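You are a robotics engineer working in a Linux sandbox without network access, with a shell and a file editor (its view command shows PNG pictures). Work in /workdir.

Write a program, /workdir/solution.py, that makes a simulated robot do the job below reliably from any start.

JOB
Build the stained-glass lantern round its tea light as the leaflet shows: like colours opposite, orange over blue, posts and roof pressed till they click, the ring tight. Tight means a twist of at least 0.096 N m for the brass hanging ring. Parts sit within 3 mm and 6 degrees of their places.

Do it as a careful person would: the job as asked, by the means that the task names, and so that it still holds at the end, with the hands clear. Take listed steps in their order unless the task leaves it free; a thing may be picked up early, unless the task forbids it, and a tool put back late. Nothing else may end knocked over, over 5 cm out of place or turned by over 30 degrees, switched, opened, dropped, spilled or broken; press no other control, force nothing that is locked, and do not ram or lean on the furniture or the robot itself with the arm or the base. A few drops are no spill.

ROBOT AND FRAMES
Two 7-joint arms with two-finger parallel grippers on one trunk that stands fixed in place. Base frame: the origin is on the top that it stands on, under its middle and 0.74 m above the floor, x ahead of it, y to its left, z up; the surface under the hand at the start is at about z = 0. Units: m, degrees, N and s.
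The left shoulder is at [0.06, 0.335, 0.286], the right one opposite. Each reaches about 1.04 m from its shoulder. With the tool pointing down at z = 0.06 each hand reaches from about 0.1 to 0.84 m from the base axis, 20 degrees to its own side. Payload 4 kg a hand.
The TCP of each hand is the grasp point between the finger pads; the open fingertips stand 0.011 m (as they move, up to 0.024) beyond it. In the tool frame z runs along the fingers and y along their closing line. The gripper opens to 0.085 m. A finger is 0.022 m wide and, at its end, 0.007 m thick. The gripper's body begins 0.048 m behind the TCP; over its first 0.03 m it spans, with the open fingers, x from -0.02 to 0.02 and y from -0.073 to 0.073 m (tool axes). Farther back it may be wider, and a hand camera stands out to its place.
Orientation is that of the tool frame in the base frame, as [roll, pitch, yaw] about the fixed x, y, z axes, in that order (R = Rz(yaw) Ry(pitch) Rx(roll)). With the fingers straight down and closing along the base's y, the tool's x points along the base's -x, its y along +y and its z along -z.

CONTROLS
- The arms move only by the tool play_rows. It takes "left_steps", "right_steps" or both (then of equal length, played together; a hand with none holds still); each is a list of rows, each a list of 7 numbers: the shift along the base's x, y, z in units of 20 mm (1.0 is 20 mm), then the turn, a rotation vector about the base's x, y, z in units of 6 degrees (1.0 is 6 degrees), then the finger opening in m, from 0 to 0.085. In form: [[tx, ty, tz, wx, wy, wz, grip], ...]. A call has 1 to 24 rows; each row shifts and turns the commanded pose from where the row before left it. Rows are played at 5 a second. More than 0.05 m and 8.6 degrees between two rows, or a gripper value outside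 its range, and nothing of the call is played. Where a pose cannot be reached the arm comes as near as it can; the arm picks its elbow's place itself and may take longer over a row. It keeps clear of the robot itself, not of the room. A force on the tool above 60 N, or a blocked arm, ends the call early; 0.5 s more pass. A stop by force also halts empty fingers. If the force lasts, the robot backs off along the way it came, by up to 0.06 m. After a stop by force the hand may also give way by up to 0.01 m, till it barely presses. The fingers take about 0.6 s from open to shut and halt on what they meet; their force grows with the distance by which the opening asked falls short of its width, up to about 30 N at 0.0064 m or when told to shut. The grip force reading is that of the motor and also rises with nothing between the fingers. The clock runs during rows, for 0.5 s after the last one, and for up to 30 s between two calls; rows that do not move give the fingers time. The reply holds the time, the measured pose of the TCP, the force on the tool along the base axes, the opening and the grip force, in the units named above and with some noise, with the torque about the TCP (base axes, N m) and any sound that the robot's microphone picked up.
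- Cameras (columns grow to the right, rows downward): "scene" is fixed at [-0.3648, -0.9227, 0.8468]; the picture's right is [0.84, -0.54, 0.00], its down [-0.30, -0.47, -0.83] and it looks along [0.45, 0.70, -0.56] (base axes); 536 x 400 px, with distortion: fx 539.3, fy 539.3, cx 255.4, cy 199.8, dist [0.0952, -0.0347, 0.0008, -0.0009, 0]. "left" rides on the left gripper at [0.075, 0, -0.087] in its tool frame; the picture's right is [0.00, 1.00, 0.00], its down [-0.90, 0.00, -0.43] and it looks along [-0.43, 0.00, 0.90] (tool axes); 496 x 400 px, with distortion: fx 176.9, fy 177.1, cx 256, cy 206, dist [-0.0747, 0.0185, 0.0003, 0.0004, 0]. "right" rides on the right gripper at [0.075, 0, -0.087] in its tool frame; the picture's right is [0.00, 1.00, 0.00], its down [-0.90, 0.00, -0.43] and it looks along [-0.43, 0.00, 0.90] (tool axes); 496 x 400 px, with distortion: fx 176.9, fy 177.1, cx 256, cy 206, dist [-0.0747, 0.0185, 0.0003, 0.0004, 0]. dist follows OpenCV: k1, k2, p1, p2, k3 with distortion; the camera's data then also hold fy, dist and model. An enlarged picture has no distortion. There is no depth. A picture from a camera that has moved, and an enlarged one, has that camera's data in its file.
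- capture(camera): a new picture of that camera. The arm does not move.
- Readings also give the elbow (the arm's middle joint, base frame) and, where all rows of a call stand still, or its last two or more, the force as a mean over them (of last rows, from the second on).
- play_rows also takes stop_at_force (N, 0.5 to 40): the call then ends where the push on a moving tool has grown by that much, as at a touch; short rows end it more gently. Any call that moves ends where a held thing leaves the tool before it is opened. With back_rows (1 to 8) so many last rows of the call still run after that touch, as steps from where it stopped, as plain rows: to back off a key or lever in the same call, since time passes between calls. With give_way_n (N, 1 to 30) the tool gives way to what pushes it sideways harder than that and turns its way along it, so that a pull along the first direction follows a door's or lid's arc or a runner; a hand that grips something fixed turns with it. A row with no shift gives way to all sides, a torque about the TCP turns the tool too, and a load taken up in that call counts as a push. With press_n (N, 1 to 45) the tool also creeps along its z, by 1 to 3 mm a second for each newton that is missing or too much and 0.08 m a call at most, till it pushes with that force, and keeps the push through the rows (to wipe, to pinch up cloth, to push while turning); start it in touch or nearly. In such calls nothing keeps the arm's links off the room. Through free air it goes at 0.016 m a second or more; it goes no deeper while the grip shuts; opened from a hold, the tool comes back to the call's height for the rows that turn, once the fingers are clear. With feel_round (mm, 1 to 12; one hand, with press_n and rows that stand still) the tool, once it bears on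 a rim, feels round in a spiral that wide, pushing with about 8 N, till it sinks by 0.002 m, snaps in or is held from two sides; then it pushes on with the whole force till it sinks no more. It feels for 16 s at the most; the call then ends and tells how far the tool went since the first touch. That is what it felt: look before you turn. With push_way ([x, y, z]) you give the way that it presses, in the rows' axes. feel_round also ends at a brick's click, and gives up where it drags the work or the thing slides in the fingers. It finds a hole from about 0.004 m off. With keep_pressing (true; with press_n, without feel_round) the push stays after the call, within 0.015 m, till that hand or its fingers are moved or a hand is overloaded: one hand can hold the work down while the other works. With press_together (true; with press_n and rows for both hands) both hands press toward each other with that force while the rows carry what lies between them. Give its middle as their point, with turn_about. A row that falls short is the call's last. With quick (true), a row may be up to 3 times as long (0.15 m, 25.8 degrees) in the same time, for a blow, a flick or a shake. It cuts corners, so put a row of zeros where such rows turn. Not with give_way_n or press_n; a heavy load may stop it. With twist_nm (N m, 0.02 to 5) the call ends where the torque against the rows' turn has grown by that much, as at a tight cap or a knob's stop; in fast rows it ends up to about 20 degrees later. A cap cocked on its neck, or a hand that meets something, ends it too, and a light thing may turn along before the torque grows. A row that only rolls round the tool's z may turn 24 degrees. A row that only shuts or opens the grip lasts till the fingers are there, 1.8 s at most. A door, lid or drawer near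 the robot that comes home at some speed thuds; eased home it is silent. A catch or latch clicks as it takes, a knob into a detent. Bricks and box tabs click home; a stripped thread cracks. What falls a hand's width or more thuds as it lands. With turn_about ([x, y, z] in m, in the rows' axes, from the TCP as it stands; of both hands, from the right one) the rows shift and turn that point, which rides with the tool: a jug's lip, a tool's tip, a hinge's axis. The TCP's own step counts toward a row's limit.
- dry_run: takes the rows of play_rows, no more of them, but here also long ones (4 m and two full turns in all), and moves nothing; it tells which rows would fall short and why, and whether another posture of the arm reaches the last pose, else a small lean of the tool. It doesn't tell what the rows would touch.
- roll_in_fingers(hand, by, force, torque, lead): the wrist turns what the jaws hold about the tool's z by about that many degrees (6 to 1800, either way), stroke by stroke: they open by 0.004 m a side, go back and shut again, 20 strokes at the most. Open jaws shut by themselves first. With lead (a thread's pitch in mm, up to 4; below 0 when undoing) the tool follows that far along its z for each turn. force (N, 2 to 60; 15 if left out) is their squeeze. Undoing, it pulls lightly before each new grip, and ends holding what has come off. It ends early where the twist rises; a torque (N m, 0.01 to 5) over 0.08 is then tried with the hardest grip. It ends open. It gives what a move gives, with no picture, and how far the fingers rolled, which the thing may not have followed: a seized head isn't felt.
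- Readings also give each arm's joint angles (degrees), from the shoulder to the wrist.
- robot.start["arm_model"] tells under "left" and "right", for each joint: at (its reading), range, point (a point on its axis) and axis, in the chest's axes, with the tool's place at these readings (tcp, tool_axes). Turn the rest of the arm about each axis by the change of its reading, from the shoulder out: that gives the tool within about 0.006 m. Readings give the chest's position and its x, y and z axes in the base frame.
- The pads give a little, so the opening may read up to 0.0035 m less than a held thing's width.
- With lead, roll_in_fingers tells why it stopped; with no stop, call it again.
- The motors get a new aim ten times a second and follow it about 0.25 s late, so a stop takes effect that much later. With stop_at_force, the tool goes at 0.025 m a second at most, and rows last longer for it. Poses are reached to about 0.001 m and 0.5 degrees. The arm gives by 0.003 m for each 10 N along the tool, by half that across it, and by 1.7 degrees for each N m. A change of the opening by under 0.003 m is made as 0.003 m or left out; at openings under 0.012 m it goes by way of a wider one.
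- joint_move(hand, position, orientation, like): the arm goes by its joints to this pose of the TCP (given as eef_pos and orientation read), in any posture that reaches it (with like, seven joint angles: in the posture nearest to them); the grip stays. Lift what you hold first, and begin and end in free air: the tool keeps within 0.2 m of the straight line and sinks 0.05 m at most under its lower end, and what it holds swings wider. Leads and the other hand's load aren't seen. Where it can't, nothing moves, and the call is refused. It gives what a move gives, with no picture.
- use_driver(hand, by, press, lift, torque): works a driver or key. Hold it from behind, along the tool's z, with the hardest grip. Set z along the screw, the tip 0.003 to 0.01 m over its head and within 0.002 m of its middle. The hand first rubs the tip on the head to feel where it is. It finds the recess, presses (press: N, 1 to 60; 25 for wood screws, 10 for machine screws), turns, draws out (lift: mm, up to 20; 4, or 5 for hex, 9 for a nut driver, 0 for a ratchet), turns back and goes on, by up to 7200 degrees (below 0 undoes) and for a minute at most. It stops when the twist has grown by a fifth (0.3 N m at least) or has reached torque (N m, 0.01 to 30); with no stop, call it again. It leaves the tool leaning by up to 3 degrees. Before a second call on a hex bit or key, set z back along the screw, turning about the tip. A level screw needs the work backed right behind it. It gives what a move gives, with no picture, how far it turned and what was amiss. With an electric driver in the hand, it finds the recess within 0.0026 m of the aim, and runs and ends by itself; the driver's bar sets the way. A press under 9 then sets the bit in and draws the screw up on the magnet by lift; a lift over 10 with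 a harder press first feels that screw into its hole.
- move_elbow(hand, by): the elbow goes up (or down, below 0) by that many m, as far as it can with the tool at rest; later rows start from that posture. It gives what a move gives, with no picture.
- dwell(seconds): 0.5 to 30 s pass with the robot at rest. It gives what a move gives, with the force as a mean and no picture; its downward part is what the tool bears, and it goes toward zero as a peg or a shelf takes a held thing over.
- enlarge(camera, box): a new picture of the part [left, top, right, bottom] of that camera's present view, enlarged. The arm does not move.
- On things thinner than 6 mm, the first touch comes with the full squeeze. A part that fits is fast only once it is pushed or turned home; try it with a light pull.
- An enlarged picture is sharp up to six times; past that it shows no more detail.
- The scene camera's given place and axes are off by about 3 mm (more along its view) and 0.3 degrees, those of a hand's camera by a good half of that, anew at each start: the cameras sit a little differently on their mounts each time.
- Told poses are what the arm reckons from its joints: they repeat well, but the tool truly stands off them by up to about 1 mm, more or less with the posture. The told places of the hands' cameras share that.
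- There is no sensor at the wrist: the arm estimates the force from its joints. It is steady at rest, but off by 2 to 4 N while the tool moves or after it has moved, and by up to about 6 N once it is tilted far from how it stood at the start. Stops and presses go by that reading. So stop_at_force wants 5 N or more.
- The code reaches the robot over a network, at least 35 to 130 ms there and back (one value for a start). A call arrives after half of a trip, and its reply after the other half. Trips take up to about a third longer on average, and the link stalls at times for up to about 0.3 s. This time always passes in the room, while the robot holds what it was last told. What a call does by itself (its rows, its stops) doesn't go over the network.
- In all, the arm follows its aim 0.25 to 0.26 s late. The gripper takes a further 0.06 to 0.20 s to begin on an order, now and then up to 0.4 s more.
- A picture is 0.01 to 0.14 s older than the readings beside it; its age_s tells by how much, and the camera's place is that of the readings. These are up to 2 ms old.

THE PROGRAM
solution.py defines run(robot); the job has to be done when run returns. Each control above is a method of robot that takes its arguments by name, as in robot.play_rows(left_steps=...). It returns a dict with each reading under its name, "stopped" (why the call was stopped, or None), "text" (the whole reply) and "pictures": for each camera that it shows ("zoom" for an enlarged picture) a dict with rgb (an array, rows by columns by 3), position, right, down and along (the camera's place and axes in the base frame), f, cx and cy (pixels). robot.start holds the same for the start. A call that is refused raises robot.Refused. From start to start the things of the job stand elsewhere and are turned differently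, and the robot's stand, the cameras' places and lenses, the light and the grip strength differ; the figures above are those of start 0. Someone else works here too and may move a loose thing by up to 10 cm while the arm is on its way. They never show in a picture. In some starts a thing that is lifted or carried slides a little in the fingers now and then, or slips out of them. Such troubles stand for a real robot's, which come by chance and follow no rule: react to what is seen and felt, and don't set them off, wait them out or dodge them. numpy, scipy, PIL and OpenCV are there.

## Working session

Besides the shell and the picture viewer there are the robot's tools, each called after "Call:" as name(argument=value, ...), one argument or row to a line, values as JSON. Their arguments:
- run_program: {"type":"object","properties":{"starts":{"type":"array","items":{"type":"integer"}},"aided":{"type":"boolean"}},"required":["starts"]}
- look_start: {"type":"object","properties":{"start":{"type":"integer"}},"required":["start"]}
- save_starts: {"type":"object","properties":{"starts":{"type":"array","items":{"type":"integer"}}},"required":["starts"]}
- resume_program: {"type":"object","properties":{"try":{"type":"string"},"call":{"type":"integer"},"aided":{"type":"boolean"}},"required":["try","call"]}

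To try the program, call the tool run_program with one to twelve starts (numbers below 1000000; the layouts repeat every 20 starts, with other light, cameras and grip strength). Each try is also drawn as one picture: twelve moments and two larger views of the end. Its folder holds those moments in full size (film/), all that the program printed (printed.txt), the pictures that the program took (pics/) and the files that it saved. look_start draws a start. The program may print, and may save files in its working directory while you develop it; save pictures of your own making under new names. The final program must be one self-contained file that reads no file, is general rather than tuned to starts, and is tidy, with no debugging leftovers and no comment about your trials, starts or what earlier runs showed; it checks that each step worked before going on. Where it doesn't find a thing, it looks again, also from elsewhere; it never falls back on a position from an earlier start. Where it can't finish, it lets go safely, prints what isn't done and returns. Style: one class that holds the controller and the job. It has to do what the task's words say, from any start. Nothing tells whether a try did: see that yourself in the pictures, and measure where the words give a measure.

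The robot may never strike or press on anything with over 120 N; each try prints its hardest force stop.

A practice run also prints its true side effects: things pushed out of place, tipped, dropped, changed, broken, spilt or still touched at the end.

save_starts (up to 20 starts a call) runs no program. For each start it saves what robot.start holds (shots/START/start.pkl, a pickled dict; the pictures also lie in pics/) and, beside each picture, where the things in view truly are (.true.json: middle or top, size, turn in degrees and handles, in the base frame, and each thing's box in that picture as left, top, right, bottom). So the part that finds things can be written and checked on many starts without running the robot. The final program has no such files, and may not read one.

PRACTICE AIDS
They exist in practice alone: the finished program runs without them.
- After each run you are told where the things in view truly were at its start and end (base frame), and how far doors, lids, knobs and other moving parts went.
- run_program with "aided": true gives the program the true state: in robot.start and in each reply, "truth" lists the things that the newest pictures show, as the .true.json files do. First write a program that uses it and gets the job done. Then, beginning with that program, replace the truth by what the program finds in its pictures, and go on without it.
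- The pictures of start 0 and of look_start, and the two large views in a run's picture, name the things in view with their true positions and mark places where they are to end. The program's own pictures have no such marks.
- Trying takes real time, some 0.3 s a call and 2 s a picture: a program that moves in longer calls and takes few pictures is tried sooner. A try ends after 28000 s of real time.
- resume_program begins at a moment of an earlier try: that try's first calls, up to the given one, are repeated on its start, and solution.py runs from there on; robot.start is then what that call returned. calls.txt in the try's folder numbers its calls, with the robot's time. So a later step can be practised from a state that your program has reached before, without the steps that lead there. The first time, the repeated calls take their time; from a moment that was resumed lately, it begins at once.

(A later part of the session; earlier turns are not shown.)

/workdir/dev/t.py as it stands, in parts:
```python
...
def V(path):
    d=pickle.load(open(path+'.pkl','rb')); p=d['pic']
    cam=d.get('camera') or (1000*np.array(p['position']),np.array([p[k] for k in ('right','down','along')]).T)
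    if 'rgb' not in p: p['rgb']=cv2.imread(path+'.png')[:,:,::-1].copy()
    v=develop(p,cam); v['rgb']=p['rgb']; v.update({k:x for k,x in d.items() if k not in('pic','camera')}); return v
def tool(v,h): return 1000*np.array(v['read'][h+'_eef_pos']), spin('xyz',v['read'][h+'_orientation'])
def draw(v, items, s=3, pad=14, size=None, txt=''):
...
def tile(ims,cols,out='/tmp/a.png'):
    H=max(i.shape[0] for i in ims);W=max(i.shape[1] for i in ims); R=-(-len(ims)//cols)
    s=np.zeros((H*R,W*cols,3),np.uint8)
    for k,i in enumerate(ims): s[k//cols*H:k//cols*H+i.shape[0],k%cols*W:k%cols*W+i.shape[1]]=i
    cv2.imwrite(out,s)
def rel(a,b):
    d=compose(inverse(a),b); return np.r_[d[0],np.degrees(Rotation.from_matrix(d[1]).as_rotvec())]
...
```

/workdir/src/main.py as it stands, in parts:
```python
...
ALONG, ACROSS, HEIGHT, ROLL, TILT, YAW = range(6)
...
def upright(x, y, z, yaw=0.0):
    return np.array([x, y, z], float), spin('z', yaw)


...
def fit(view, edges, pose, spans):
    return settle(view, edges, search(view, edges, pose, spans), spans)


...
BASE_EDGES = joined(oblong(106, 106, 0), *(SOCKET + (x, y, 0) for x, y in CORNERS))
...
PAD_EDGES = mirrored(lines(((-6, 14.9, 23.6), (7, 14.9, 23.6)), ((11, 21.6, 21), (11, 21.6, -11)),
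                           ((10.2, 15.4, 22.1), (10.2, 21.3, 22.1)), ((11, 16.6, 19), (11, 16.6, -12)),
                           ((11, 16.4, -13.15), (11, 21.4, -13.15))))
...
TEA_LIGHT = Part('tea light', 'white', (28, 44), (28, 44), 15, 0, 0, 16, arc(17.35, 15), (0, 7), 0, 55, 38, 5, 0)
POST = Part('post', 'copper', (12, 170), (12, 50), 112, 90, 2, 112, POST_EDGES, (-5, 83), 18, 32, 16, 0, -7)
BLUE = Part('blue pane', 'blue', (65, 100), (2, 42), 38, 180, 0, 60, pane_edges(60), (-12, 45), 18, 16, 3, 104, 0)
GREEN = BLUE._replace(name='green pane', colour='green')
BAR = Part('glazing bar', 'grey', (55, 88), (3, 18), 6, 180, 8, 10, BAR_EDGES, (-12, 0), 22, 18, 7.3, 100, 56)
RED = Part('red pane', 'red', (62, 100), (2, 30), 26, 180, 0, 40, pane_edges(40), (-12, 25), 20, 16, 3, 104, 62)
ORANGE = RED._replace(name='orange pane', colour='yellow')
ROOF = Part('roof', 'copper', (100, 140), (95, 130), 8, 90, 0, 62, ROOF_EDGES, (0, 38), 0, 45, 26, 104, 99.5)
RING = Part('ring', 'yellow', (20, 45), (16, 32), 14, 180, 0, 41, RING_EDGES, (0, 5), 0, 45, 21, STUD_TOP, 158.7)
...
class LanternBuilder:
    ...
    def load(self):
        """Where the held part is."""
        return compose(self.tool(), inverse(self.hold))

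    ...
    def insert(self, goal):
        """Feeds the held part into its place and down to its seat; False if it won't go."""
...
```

```bash
cd /workdir; cat > /tmp/s.py <<'E'
import sys; sys.path.insert(0,'/workdir/dev')
from t import *
P={p.name:p for p in (TEA_LIGHT,POST,BLUE,GREEN,BAR,ORANGE,RED,ROOF,RING)}
ims=[]
for s in (2,3,4,5):
    for f in sorted(glob.glob(f'runs/013_start{s}/*_sight.pkl')):
        d=pickle.load(open(f,'rb')); part=P[d['part']]
        if d['edges'].shape!=part.edges.shape: continue
        v=V(f[:-4]); sp={ALONG:4,ACROSS:1.5,HEIGHT:5}
        if part.period: sp[TILT]=4
        p,q=fit(v,part.edges,v['guess'],sp)
        T=[t for t in v['truth'] or [] if np.linalg.norm(np.array(t['centre'])*1000-p[0])<part.top/2+12 and t['name'].split()[-1]==part.name.split()[-1]]
        c=v['guess'][0]+v['guess'][1][:,2]*part.top/2
        print(s,f.split('/')[-1],part.name[:6],rel(v['guess'],p),round(q,2),[(np.array(t['centre'])*1000-c,t['tilt']) for t in T])
        if (s,f[-12:-10]) in ((2,'03'),(4,'11'),(2,'02'),(4,'10'),(3,'05'),(3,'13'),(2,'00')): ims.append(draw(v,[(part.edges,p)],size=(260,500),txt=f.split('/')[-1],pad=25))
tile(ims[:12],6)
E
python3 /tmp/s.py; grep -h "M p00[1-6]" runs/013_start[245]/log.txt
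```

```text
2 p014_00_sight.pkl tea li [-0.46  0.08  2.89  0.    0.    0.  ] 0.64 [(array([1.04, 0.44, 2.69]), 0)]
2 p019_01_sight.pkl post [ 0.03 -0.05 -2.26  0.    0.3   0.  ] 0.67 [(array([-1.24, -0.19,  2.79]), 0)]
2 p024_02_sight.pkl post [ 0.42 -0.08 -1.52 -0.    0.2   0.  ] 0.67 [(array([-0.26,  0.12,  2.48]), 0)]
2 p029_03_sight.pkl post [ 0.29 -0.06 -2.41 -0.    0.38  0.  ] 0.62 [(array([ 42.85,   1.64, -28.01]), 0), (array([-1.15, -0.36,  1.99]), 0)]
2 p031_03_sight.pkl post [ 0.52 -0.07 -4.93 -0.    0.2   0.  ] 0.61 [(array([ 42.33,   0.21, -27.82]), 0), (array([-0.67,  0.21,  0.18]), 0)]
2 p033_03_sight.pkl post [ 1.44 -0.05 -4.9   0.    0.24  0.  ] 0.63 [(array([ 43.52,   0.65, -26.73]), 0), (array([ 0.52, -0.35,  0.27]), 0)]
3 p010_00_sight.pkl tea li [ 0.08 -0.01  1.21  0.    0.    0.  ] 0.67 [(array([1.21, 0.02, 0.73]), 0)]
3 p015_01_sight.pkl post [ 0.26  0.06 -2.65  0.    0.69  0.  ] 0.65 [(array([ 0.8 , -0.18,  0.03]), 0)]
3 p020_02_sight.pkl post [ 0.44  0.09 -4.21 -0.    0.98 -0.  ] 0.56 [(array([0.65, 0.59, 0.13]), 0)]
3 p025_03_sight.pkl post [ 1.56  0.07 -4.02 -0.    0.25 -0.  ] 0.61 [(array([ 44.78,   0.1 , -29.58]), 0), (array([0.78, 1.1 , 0.42]), 0)]
3 p030_04_sight.pkl post [ 1.23  0.08 -3.81 -0.    0.31  0.  ] 0.59 [(array([ 45.97,   1.46, -28.77]), 0)]
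3 p035_05_sight.pkl blue p [-0.52 -0.02  1.04 -0.    0.06  0.  ] 0.7 [(array([ 0.54, -0.38,  0.44]), 0)]
3 p040_06_sight.pkl blue p [-1.1   0.    1.4  -0.    0.46  0.  ] 0.73 [(array([-0.13,  0.09,  0.34]), 0)]
3 p045_07_sight.pkl green  [-1.06 -0.06  1.43 -0.    0.44 -0.  ] 0.72 [(array([0.82, 0.12, 1.05]), 0)]
3 p050_08_sight.pkl green  [-1.21 -0.05  1.59  0.    0.72  0.  ] 0.71 [(array([0.63, 0.04, 0.52]), 0)]
3 p055_09_sight.pkl glazin [-0.27 -0.16  0.35  0.   -3.1  -0.  ] 0.55 [(array([ 0.32, -0.16,  0.63]), 1)]
3 p060_10_sight.pkl glazin [-0.63 -0.21 -1.93  0.   -5.7   0.  ] 0.53 [(array([ 0.6 , -0.82,  0.92]), 0)]
3 p065_11_sight.pkl glazin [ 0.2  -0.2  -0.42  0.   -3.96 -0.  ] 0.61 [(array([ 1.04, -0.46,  0.63]), 1)]
3 p070_12_sight.pkl glazin [-0.84 -0.11  0.22  0.   -2.42  0.  ] 0.62 [(array([-0.32,  0.06,  1.63]), 0)]
3 p075_13_sight.pkl orange [ 0.09 -0.11  0.55  0.    2.07 -0.  ] 0.64 [(array([ 0.92, -0.33,  1.03]), 0)]
3 p080_14_sight.pkl orange [ 0.32 -0.11 -0.23  0.    1.66  0.  ] 0.67 [(array([ 1.41, -0.21,  1.13]), 0)]
3 p085_15_sight.pkl red pa [-0.22 -0.14 -0.2  -0.    2.16 -0.  ] 0.64 [(array([1.1 , 0.38, 0.23]), 1)]
4 p010_00_sight.pkl tea li [-0.89 -0.    2.14  0.    0.    0.  ] 0.63 [(array([0.03, 0.26, 2.  ]), 0)]
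4 p015_01_sight.pkl post [ 0.62  0.06 -2.81  0.    0.45  0.  ] 0.7 [(array([0.44, 0.22, 2.  ]), 0)]
4 p020_02_sight.pkl post [ 0.33  0.03 -3.46  0.    0.73 -0.  ] 0.63 [(array([0.11, 0.21, 1.69]), 0)]
4 p025_03_sight.pkl post [ 0.42  0.08 -3.43  0.    0.62 -0.  ] 0.61 [(array([ 44.01,  -2.5 , -27.6 ]), 0), (array([ 0.01, -0.5 ,  2.4 ]), 0)]
4 p030_04_sight.pkl post [ 1.71 -0.01 -3.47 -0.   -0.16  0.  ] 0.57 [(array([ 45.36,  -2.88, -27.42]), 0)]
4 p035_05_sight.pkl blue p [ 0.07  0.01  2.22  0.   -0.13  0.  ] 0.64 [(array([0.  , 0.67, 2.21]), 0)]
4 p040_06_sight.pkl blue p [-0.21 -0.01  2.16  0.    0.04  0.  ] 0.72 [(array([-0.4 ,  0.36,  2.27]), 0)]
4 p045_07_sight.pkl green  [ 4.18 -0.06 -1.26 -0.   -4.56 -0.  ] 0.3 [(array([-0.99,  0.42,  2.31]), 0)]
4 p050_08_sight.pkl green  [ 0.34 -0.06  1.95 -0.   -0.18  0.  ] 0.64 [(array([ 0.72, -0.06,  2.2 ]), 0)]
4 p055_09_sight.pkl glazin [-0.61  0.02  0.98 -0.   -2.77  0.  ] 0.57 [(array([ 0.14, -0.12,  2.21]), 0)]
4 p060_10_sight.pkl glazin [-1.24  0.02  1.22 -0.   -1.92 -0.  ] 0.53 [(array([ 0.21, -1.23,  2.11]), 0)]
4 p065_11_sight.pkl glazin [-0.48  0.02  1.13  0.   -2.24  0.  ] 0.61 [(array([-0.48, -0.03,  2.49]), 1)]
4 p067_11_sight.pkl glazin [-1.35 -0.05  1.17  0.   -1.81  0.  ] 0.58 [(array([-1.27,  0.65,  2.4 ]), 1)]
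4 p069_11_sight.pkl glazin [-1.22  0.05  1.21 -0.   -1.62 -0.  ] 0.6 [(array([-0.59,  0.02,  2.21]), 1)]
5 p010_00_sight.pkl tea li [-0.51  0.06  1.25  0.    0.    0.  ] 0.67 [(array([-0.09, -0.06, -0.04]), 0)]
5 p015_01_sight.pkl post [ 1.24  0.   -2.82 -0.    0.14 -0.  ] 0.66 [(array([ 1.39, -0.43, -0.14]), 0)]
5 p020_02_sight.pkl post [ 0.99 -0.01 -3.74  0.    0.52  0.  ] 0.57 [(array([ 0.8 , -0.8 , -0.22]), 0)]
5 p025_03_sight.pkl post [ 0.87 -0.02 -3.43 -0.    0.31  0.  ] 0.61 [(array([ 43.19,  -0.71, -30.25]), 0), (array([ 1.19, -0.71, -0.25]), 0)]
5 p030_04_sight.pkl post [ 0.67 -0.   -3.57  0.    0.26 -0.  ] 0.57 [(array([ 43.  ,  -1.26, -30.34]), 0)]
5 p035_05_sight.pkl blue p [-0.96  0.05  0.86 -0.    0.14  0.  ] 0.73 [(array([ 0.19, -0.18, -0.43]), 0)]
5 p040_06_sight.pkl blue p [-0.21 -0.    0.48 -0.    0.42  0.  ] 0.71 [(array([0.51, 0.32, 0.06]), 0)]
5 p045_07_sight.pkl green  [-0.71 -0.03  0.93 -0.    0.2   0.  ] 0.72 [(array([-0.48,  0.11,  0.15]), 0)]
5 p050_08_sight.pkl green  [ 0.05 -0.06  0.33 -0.   -0.35  0.  ] 0.75 [(array([ 0.28, -0.33,  0.04]), 0)]
5 p055_09_sight.pkl glazin [-0.48 -0.07 -0.75  0.   -3.92 -0.  ] 0.57 [(array([ 0.45, -0.44,  0.15]), 0)]
5 p060_10_sight.pkl glazin [ 0.33 -0.07 -0.96 -0.   -4.41  0.  ] 0.58 [(array([ 0.32,  0.56, -0.24]), 0)]
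5 p065_11_sight.pkl glazin [ 0.29 -0.07 -0.42  0.   -2.63 -0.  ] 0.66 [(array([ 0.63, -0.49, -0.43]), 1)]
5 p070_12_sight.pkl glazin [-0.67 -0.1   0.15  0.   -2.29 -0.  ] 0.63 [(array([-0.81,  0.01, -0.24]), 0)]
5 p075_13_sight.pkl orange [ 0.07 -0.07  0.31 -0.    1.98  0.  ] 0.62 [(array([ 0.93, -1.17,  0.57]), 0)]
5 p080_14_sight.pkl orange [ 0.37 -0.08 -0.03  0.    2.25 -0.  ] 0.61 [(array([ 0.6 , -0.94, -0.34]), 0)]
5 p085_15_sight.pkl red pa [ 0.37 -0.06 -0.06 -0.    1.21  0.  ] 0.69 [(array([ 2.04, -0.77, -0.34]), 0)]
  M p001_00_calibrate q=0.78 at [362.26 219.44 287.8 ] yaw 179.8 change [-1.76 -0.45  1.27  0.    0.    0.  ]
  M p003_00_calibrate q=0.70 at [ 360.87 -221.37  291.99] yaw 179.9 change [ 0.55 -1.57 -2.05  0.    0.    0.  ]
  M p005_00_inspect q=0.77 at [230.68 -50.24  26.81] yaw -0.0 change [ 0.54  1.04 -2.19  0.    0.   -0.89]
  M p006_00_inspect q=0.78 at [230.68 -49.97  26.61] yaw -0.0 change [ 0.01  0.27 -0.2   0.    0.   -0.02]
  M p001_00_calibrate q=0.76 at [360.02 220.34 294.5 ] yaw 180.0 change [ 3.02  0.55 -3.89  0.    0.    0.  ]
  M p003_00_calibrate q=0.71 at [ 360.46 -219.31  293.01] yaw 179.9 change [ 2.07  1.49 -2.68  0.    0.    0.  ]
  M p005_00_inspect q=0.77 at [230.13 -49.59  26.81] yaw 0.0 change [ 0.78  0.2  -2.19  0.    0.    0.12]
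  M p006_00_inspect q=0.75 at [229.91 -49.66  26.8 ] yaw 0.0 change [-0.22 -0.07 -0.    0.    0.   -0.01]
  M p001_00_calibrate q=0.76 at [360.9  219.64 286.2 ] yaw 179.8 change [-1.07 -0.26  3.03  0.    0.    0.  ]
  M p003_00_calibrate q=0.72 at [ 361.81 -220.58  290.31] yaw -180.0 change [-0.75 -0.88 -1.03  0.    0.    0.  ]
  M p005_00_inspect q=0.76 at [229.47 -49.03  29.04] yaw 0.1 change [ 0.09  0.79  0.04  0.    0.   -0.02]
  M p006_00_inspect q=0.73 at [229.24 -49.11  29.04] yaw 0.1 change [-0.23 -0.08  0.    0.    0.   -0.03]
```

View /tmp/a.png

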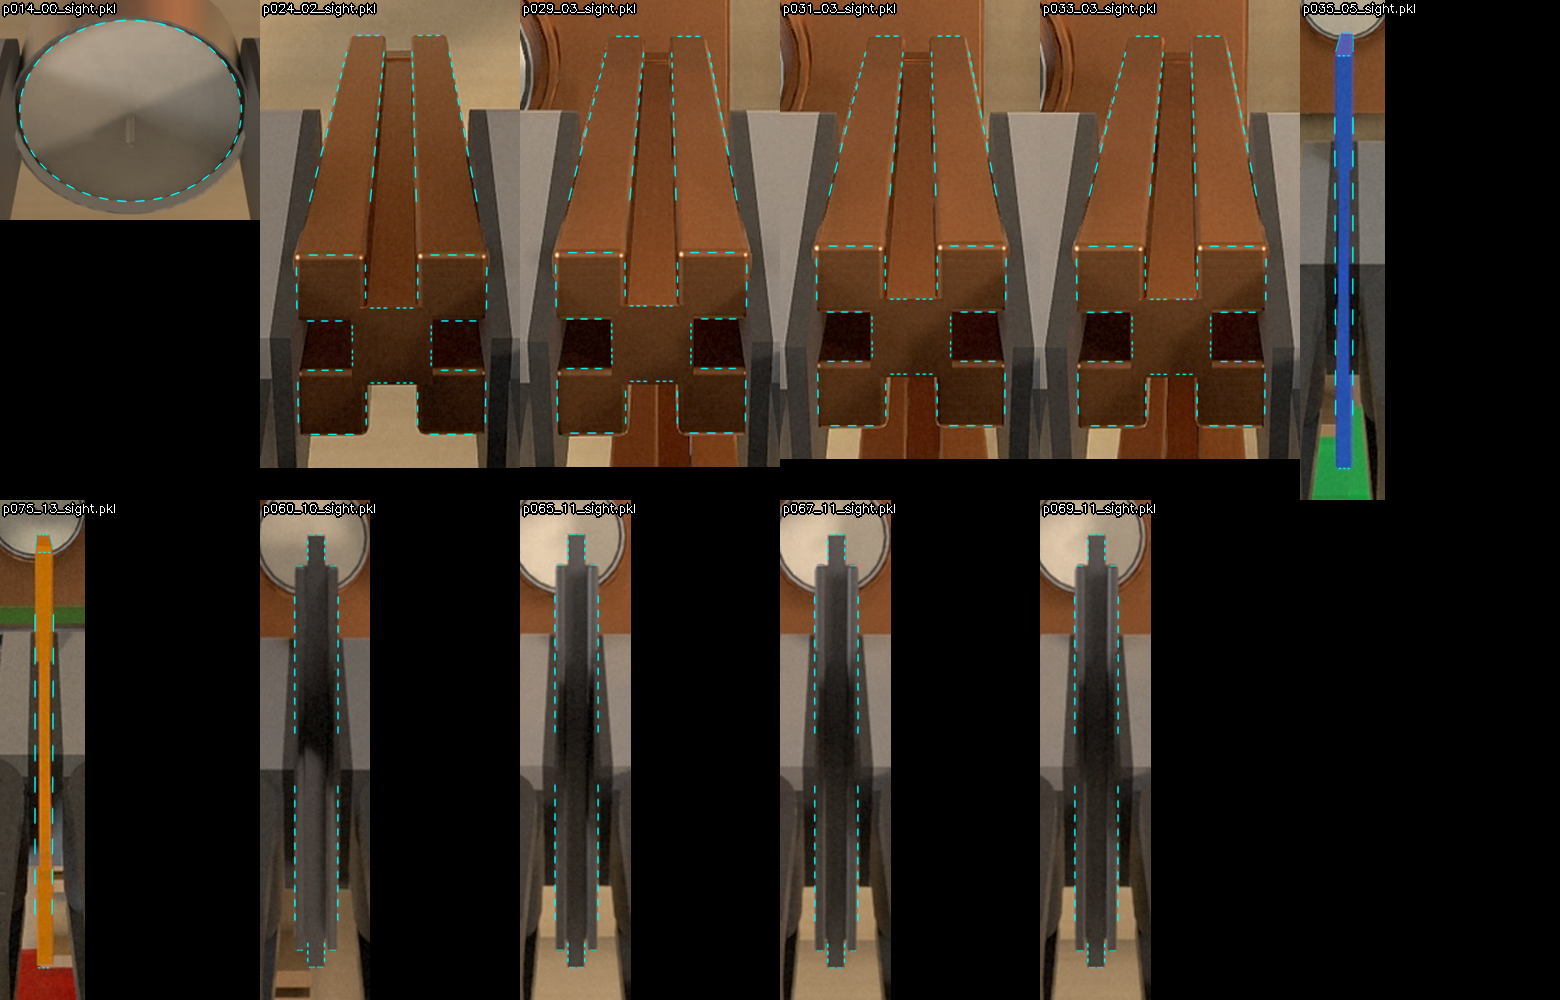

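```bash
cd /workdir; for s in 2 3 4 5; do grep -m8 "survey" runs/013_start$s/log.txt | awk '{printf "%s:%s ",$4,$NF}'; echo; done; cat > /tmp/s.py <<'E'
import sys; sys.path.insert(0,'/workdir/dev')
from t import *
def pads(w):
    d=(w-30)/2; E=PAD_EDGES.copy(); E[...,1]+=np.sign(E[...,1])*d; return E
ims=[]
for s in range(101,107):
    v=V(f'runs/010_start{s}/tips_right'); t=tool(v,'right'); p,q=fit(v,PAD_EDGES,t,{ALONG:4,ACROSS:4,HEIGHT:6}); off=rel(t,p)[:3]
    b=V(f'runs/010_start{s}/base'); tb=tool(b,'right'); b['camera']=(b['camera'][0]-tb[1]@off,b['camera'][1])
    pb,qb=fit(b,BASE_EDGES,upright(231,-50,29),{ALONG:4,ACROSS:4,HEIGHT:5,YAW:2})
    print(s,v['read']['right_opening'],off,round(q,2),'base err',pb[0]-[231,-50,29], [round(fit(v,pads(w),t,{ALONG:4,ACROSS:4,HEIGHT:6})[1],3) for w in (29,29.5,30,30.5,31)])
for s in (2,3,4,5):
  for n in (1,3):
    v=V(f'runs/013_start{s}/p00{n}_00_calibrate'); t=v['tool']
    print(s,v['hand'],[(round(rel(t,p)[2],1),round(q,3)) for p,q in (fit(v,pads(w),t,{ALONG:4,ACROSS:4,HEIGHT:6}) for w in (29,29.5,30,30.5,31))])
    ims.append(draw(v,[(PAD_EDGES,v['found'])],size=(400,330),txt=f'{s} {v["hand"]}'))
tile(ims,4)
E
python3 /tmp/s.py
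```

```text
l:30.0 l:30.0 r:30.4 l:30.0 l:30.0 r:30.4 
l:29.5 l:29.5 r:29.9 
l:30.1 l:30.1 r:30.4 
l:29.7 l:29.7 r:29.7 
101 0.0295 [-1.49 -1.99  1.78] 0.74 base err [-0.41 -0.51 -0.42] [np.float64(0.661), np.float64(0.745), np.float64(0.743), np.float64(0.712), np.float64(0.642)]
102 0.0296 [-0.7   1.02  0.9 ] 0.75 base err [-1.27 -0.29  0.48] [np.float64(0.741), np.float64(0.774), np.float64(0.748), np.float64(0.688), np.float64(0.617)]
103 0.0301 [ 0.57 -0.36 -3.67] 0.75 base err [-1.37 -0.3  -0.76] [np.float64(0.643), np.float64(0.727), np.float64(0.747), np.float64(0.762), np.float64(0.706)]
104 0.0297 [ 0.15 -0.1   4.24] 0.76 base err [-1.4  -0.34 -0.06] [np.float64(0.683), np.float64(0.751), np.float64(0.755), np.float64(0.723), np.float64(0.66)]
105 0.03 [-1.32  1.45 -0.21] 0.78 base err [-1.21  0.29 -0.97] [np.float64(0.697), np.float64(0.721), np.float64(0.78), np.float64(0.768), np.float64(0.722)]
106 0.0299 [-0.51 -0.75  1.43] 0.78 base err [-0.76 -0.33 -1.14] [np.float64(0.684), np.float64(0.723), np.float64(0.783), np.float64(0.762), np.float64(0.688)]
2 left [(np.float64(-0.7), np.float64(0.692)), (np.float64(0.3), np.float64(0.763)), (np.float64(1.3), np.float64(0.782)), (np.float64(2.4), np.float64(0.77)), (np.float64(3.3), np.float64(0.726))]
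2 right [(np.float64(-5.5), np.float64(0.637)), (np.float64(-4.1), np.float64(0.66)), (np.float64(-2.0), np.float64(0.701)), (np.float64(-1.1), np.float64(0.758)), (np.float64(-0.1), np.float64(0.751))]
3 left [(np.float64(-1.3), np.float64(0.703)), (np.float64(0.3), np.float64(0.745)), (np.float64(1.3), np.float64(0.762)), (np.float64(2.2), np.float64(0.725)), (np.float64(3.1), np.float64(0.66))]
3 right [(np.float64(-2.4), np.float64(0.661)), (np.float64(-0.8), np.float64(0.711)), (np.float64(0.5), np.float64(0.727)), (np.float64(1.5), np.float64(0.727)), (np.float64(2.4), np.float64(0.68))]
4 left [(np.float64(-2.6), np.float64(0.511)), (np.float64(-4.8), np.float64(0.715)), (np.float64(-3.9), np.float64(0.764)), (np.float64(-2.9), np.float64(0.75)), (np.float64(-2.1), np.float64(0.703))]
4 right [(np.float64(-5.9), np.float64(0.639)), (np.float64(-4.6), np.float64(0.68)), (np.float64(-2.7), np.float64(0.709)), (np.float64(-1.7), np.float64(0.741)), (np.float64(-0.8), np.float64(0.742))]
5 left [(np.float64(-0.0), np.float64(0.688)), (np.float64(1.9), np.float64(0.746)), (np.float64(3.0), np.float64(0.762)), (np.float64(4.0), np.float64(0.75)), (np.float64(4.9), np.float64(0.7))]
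5 right [(np.float64(-3.0), np.float64(0.683)), (np.float64(-2.0), np.float64(0.74)), (np.float64(-1.0), np.float64(0.715)), (np.float64(-0.2), np.float64(0.703)), (np.float64(0.7), np.float64(0.653))]
```

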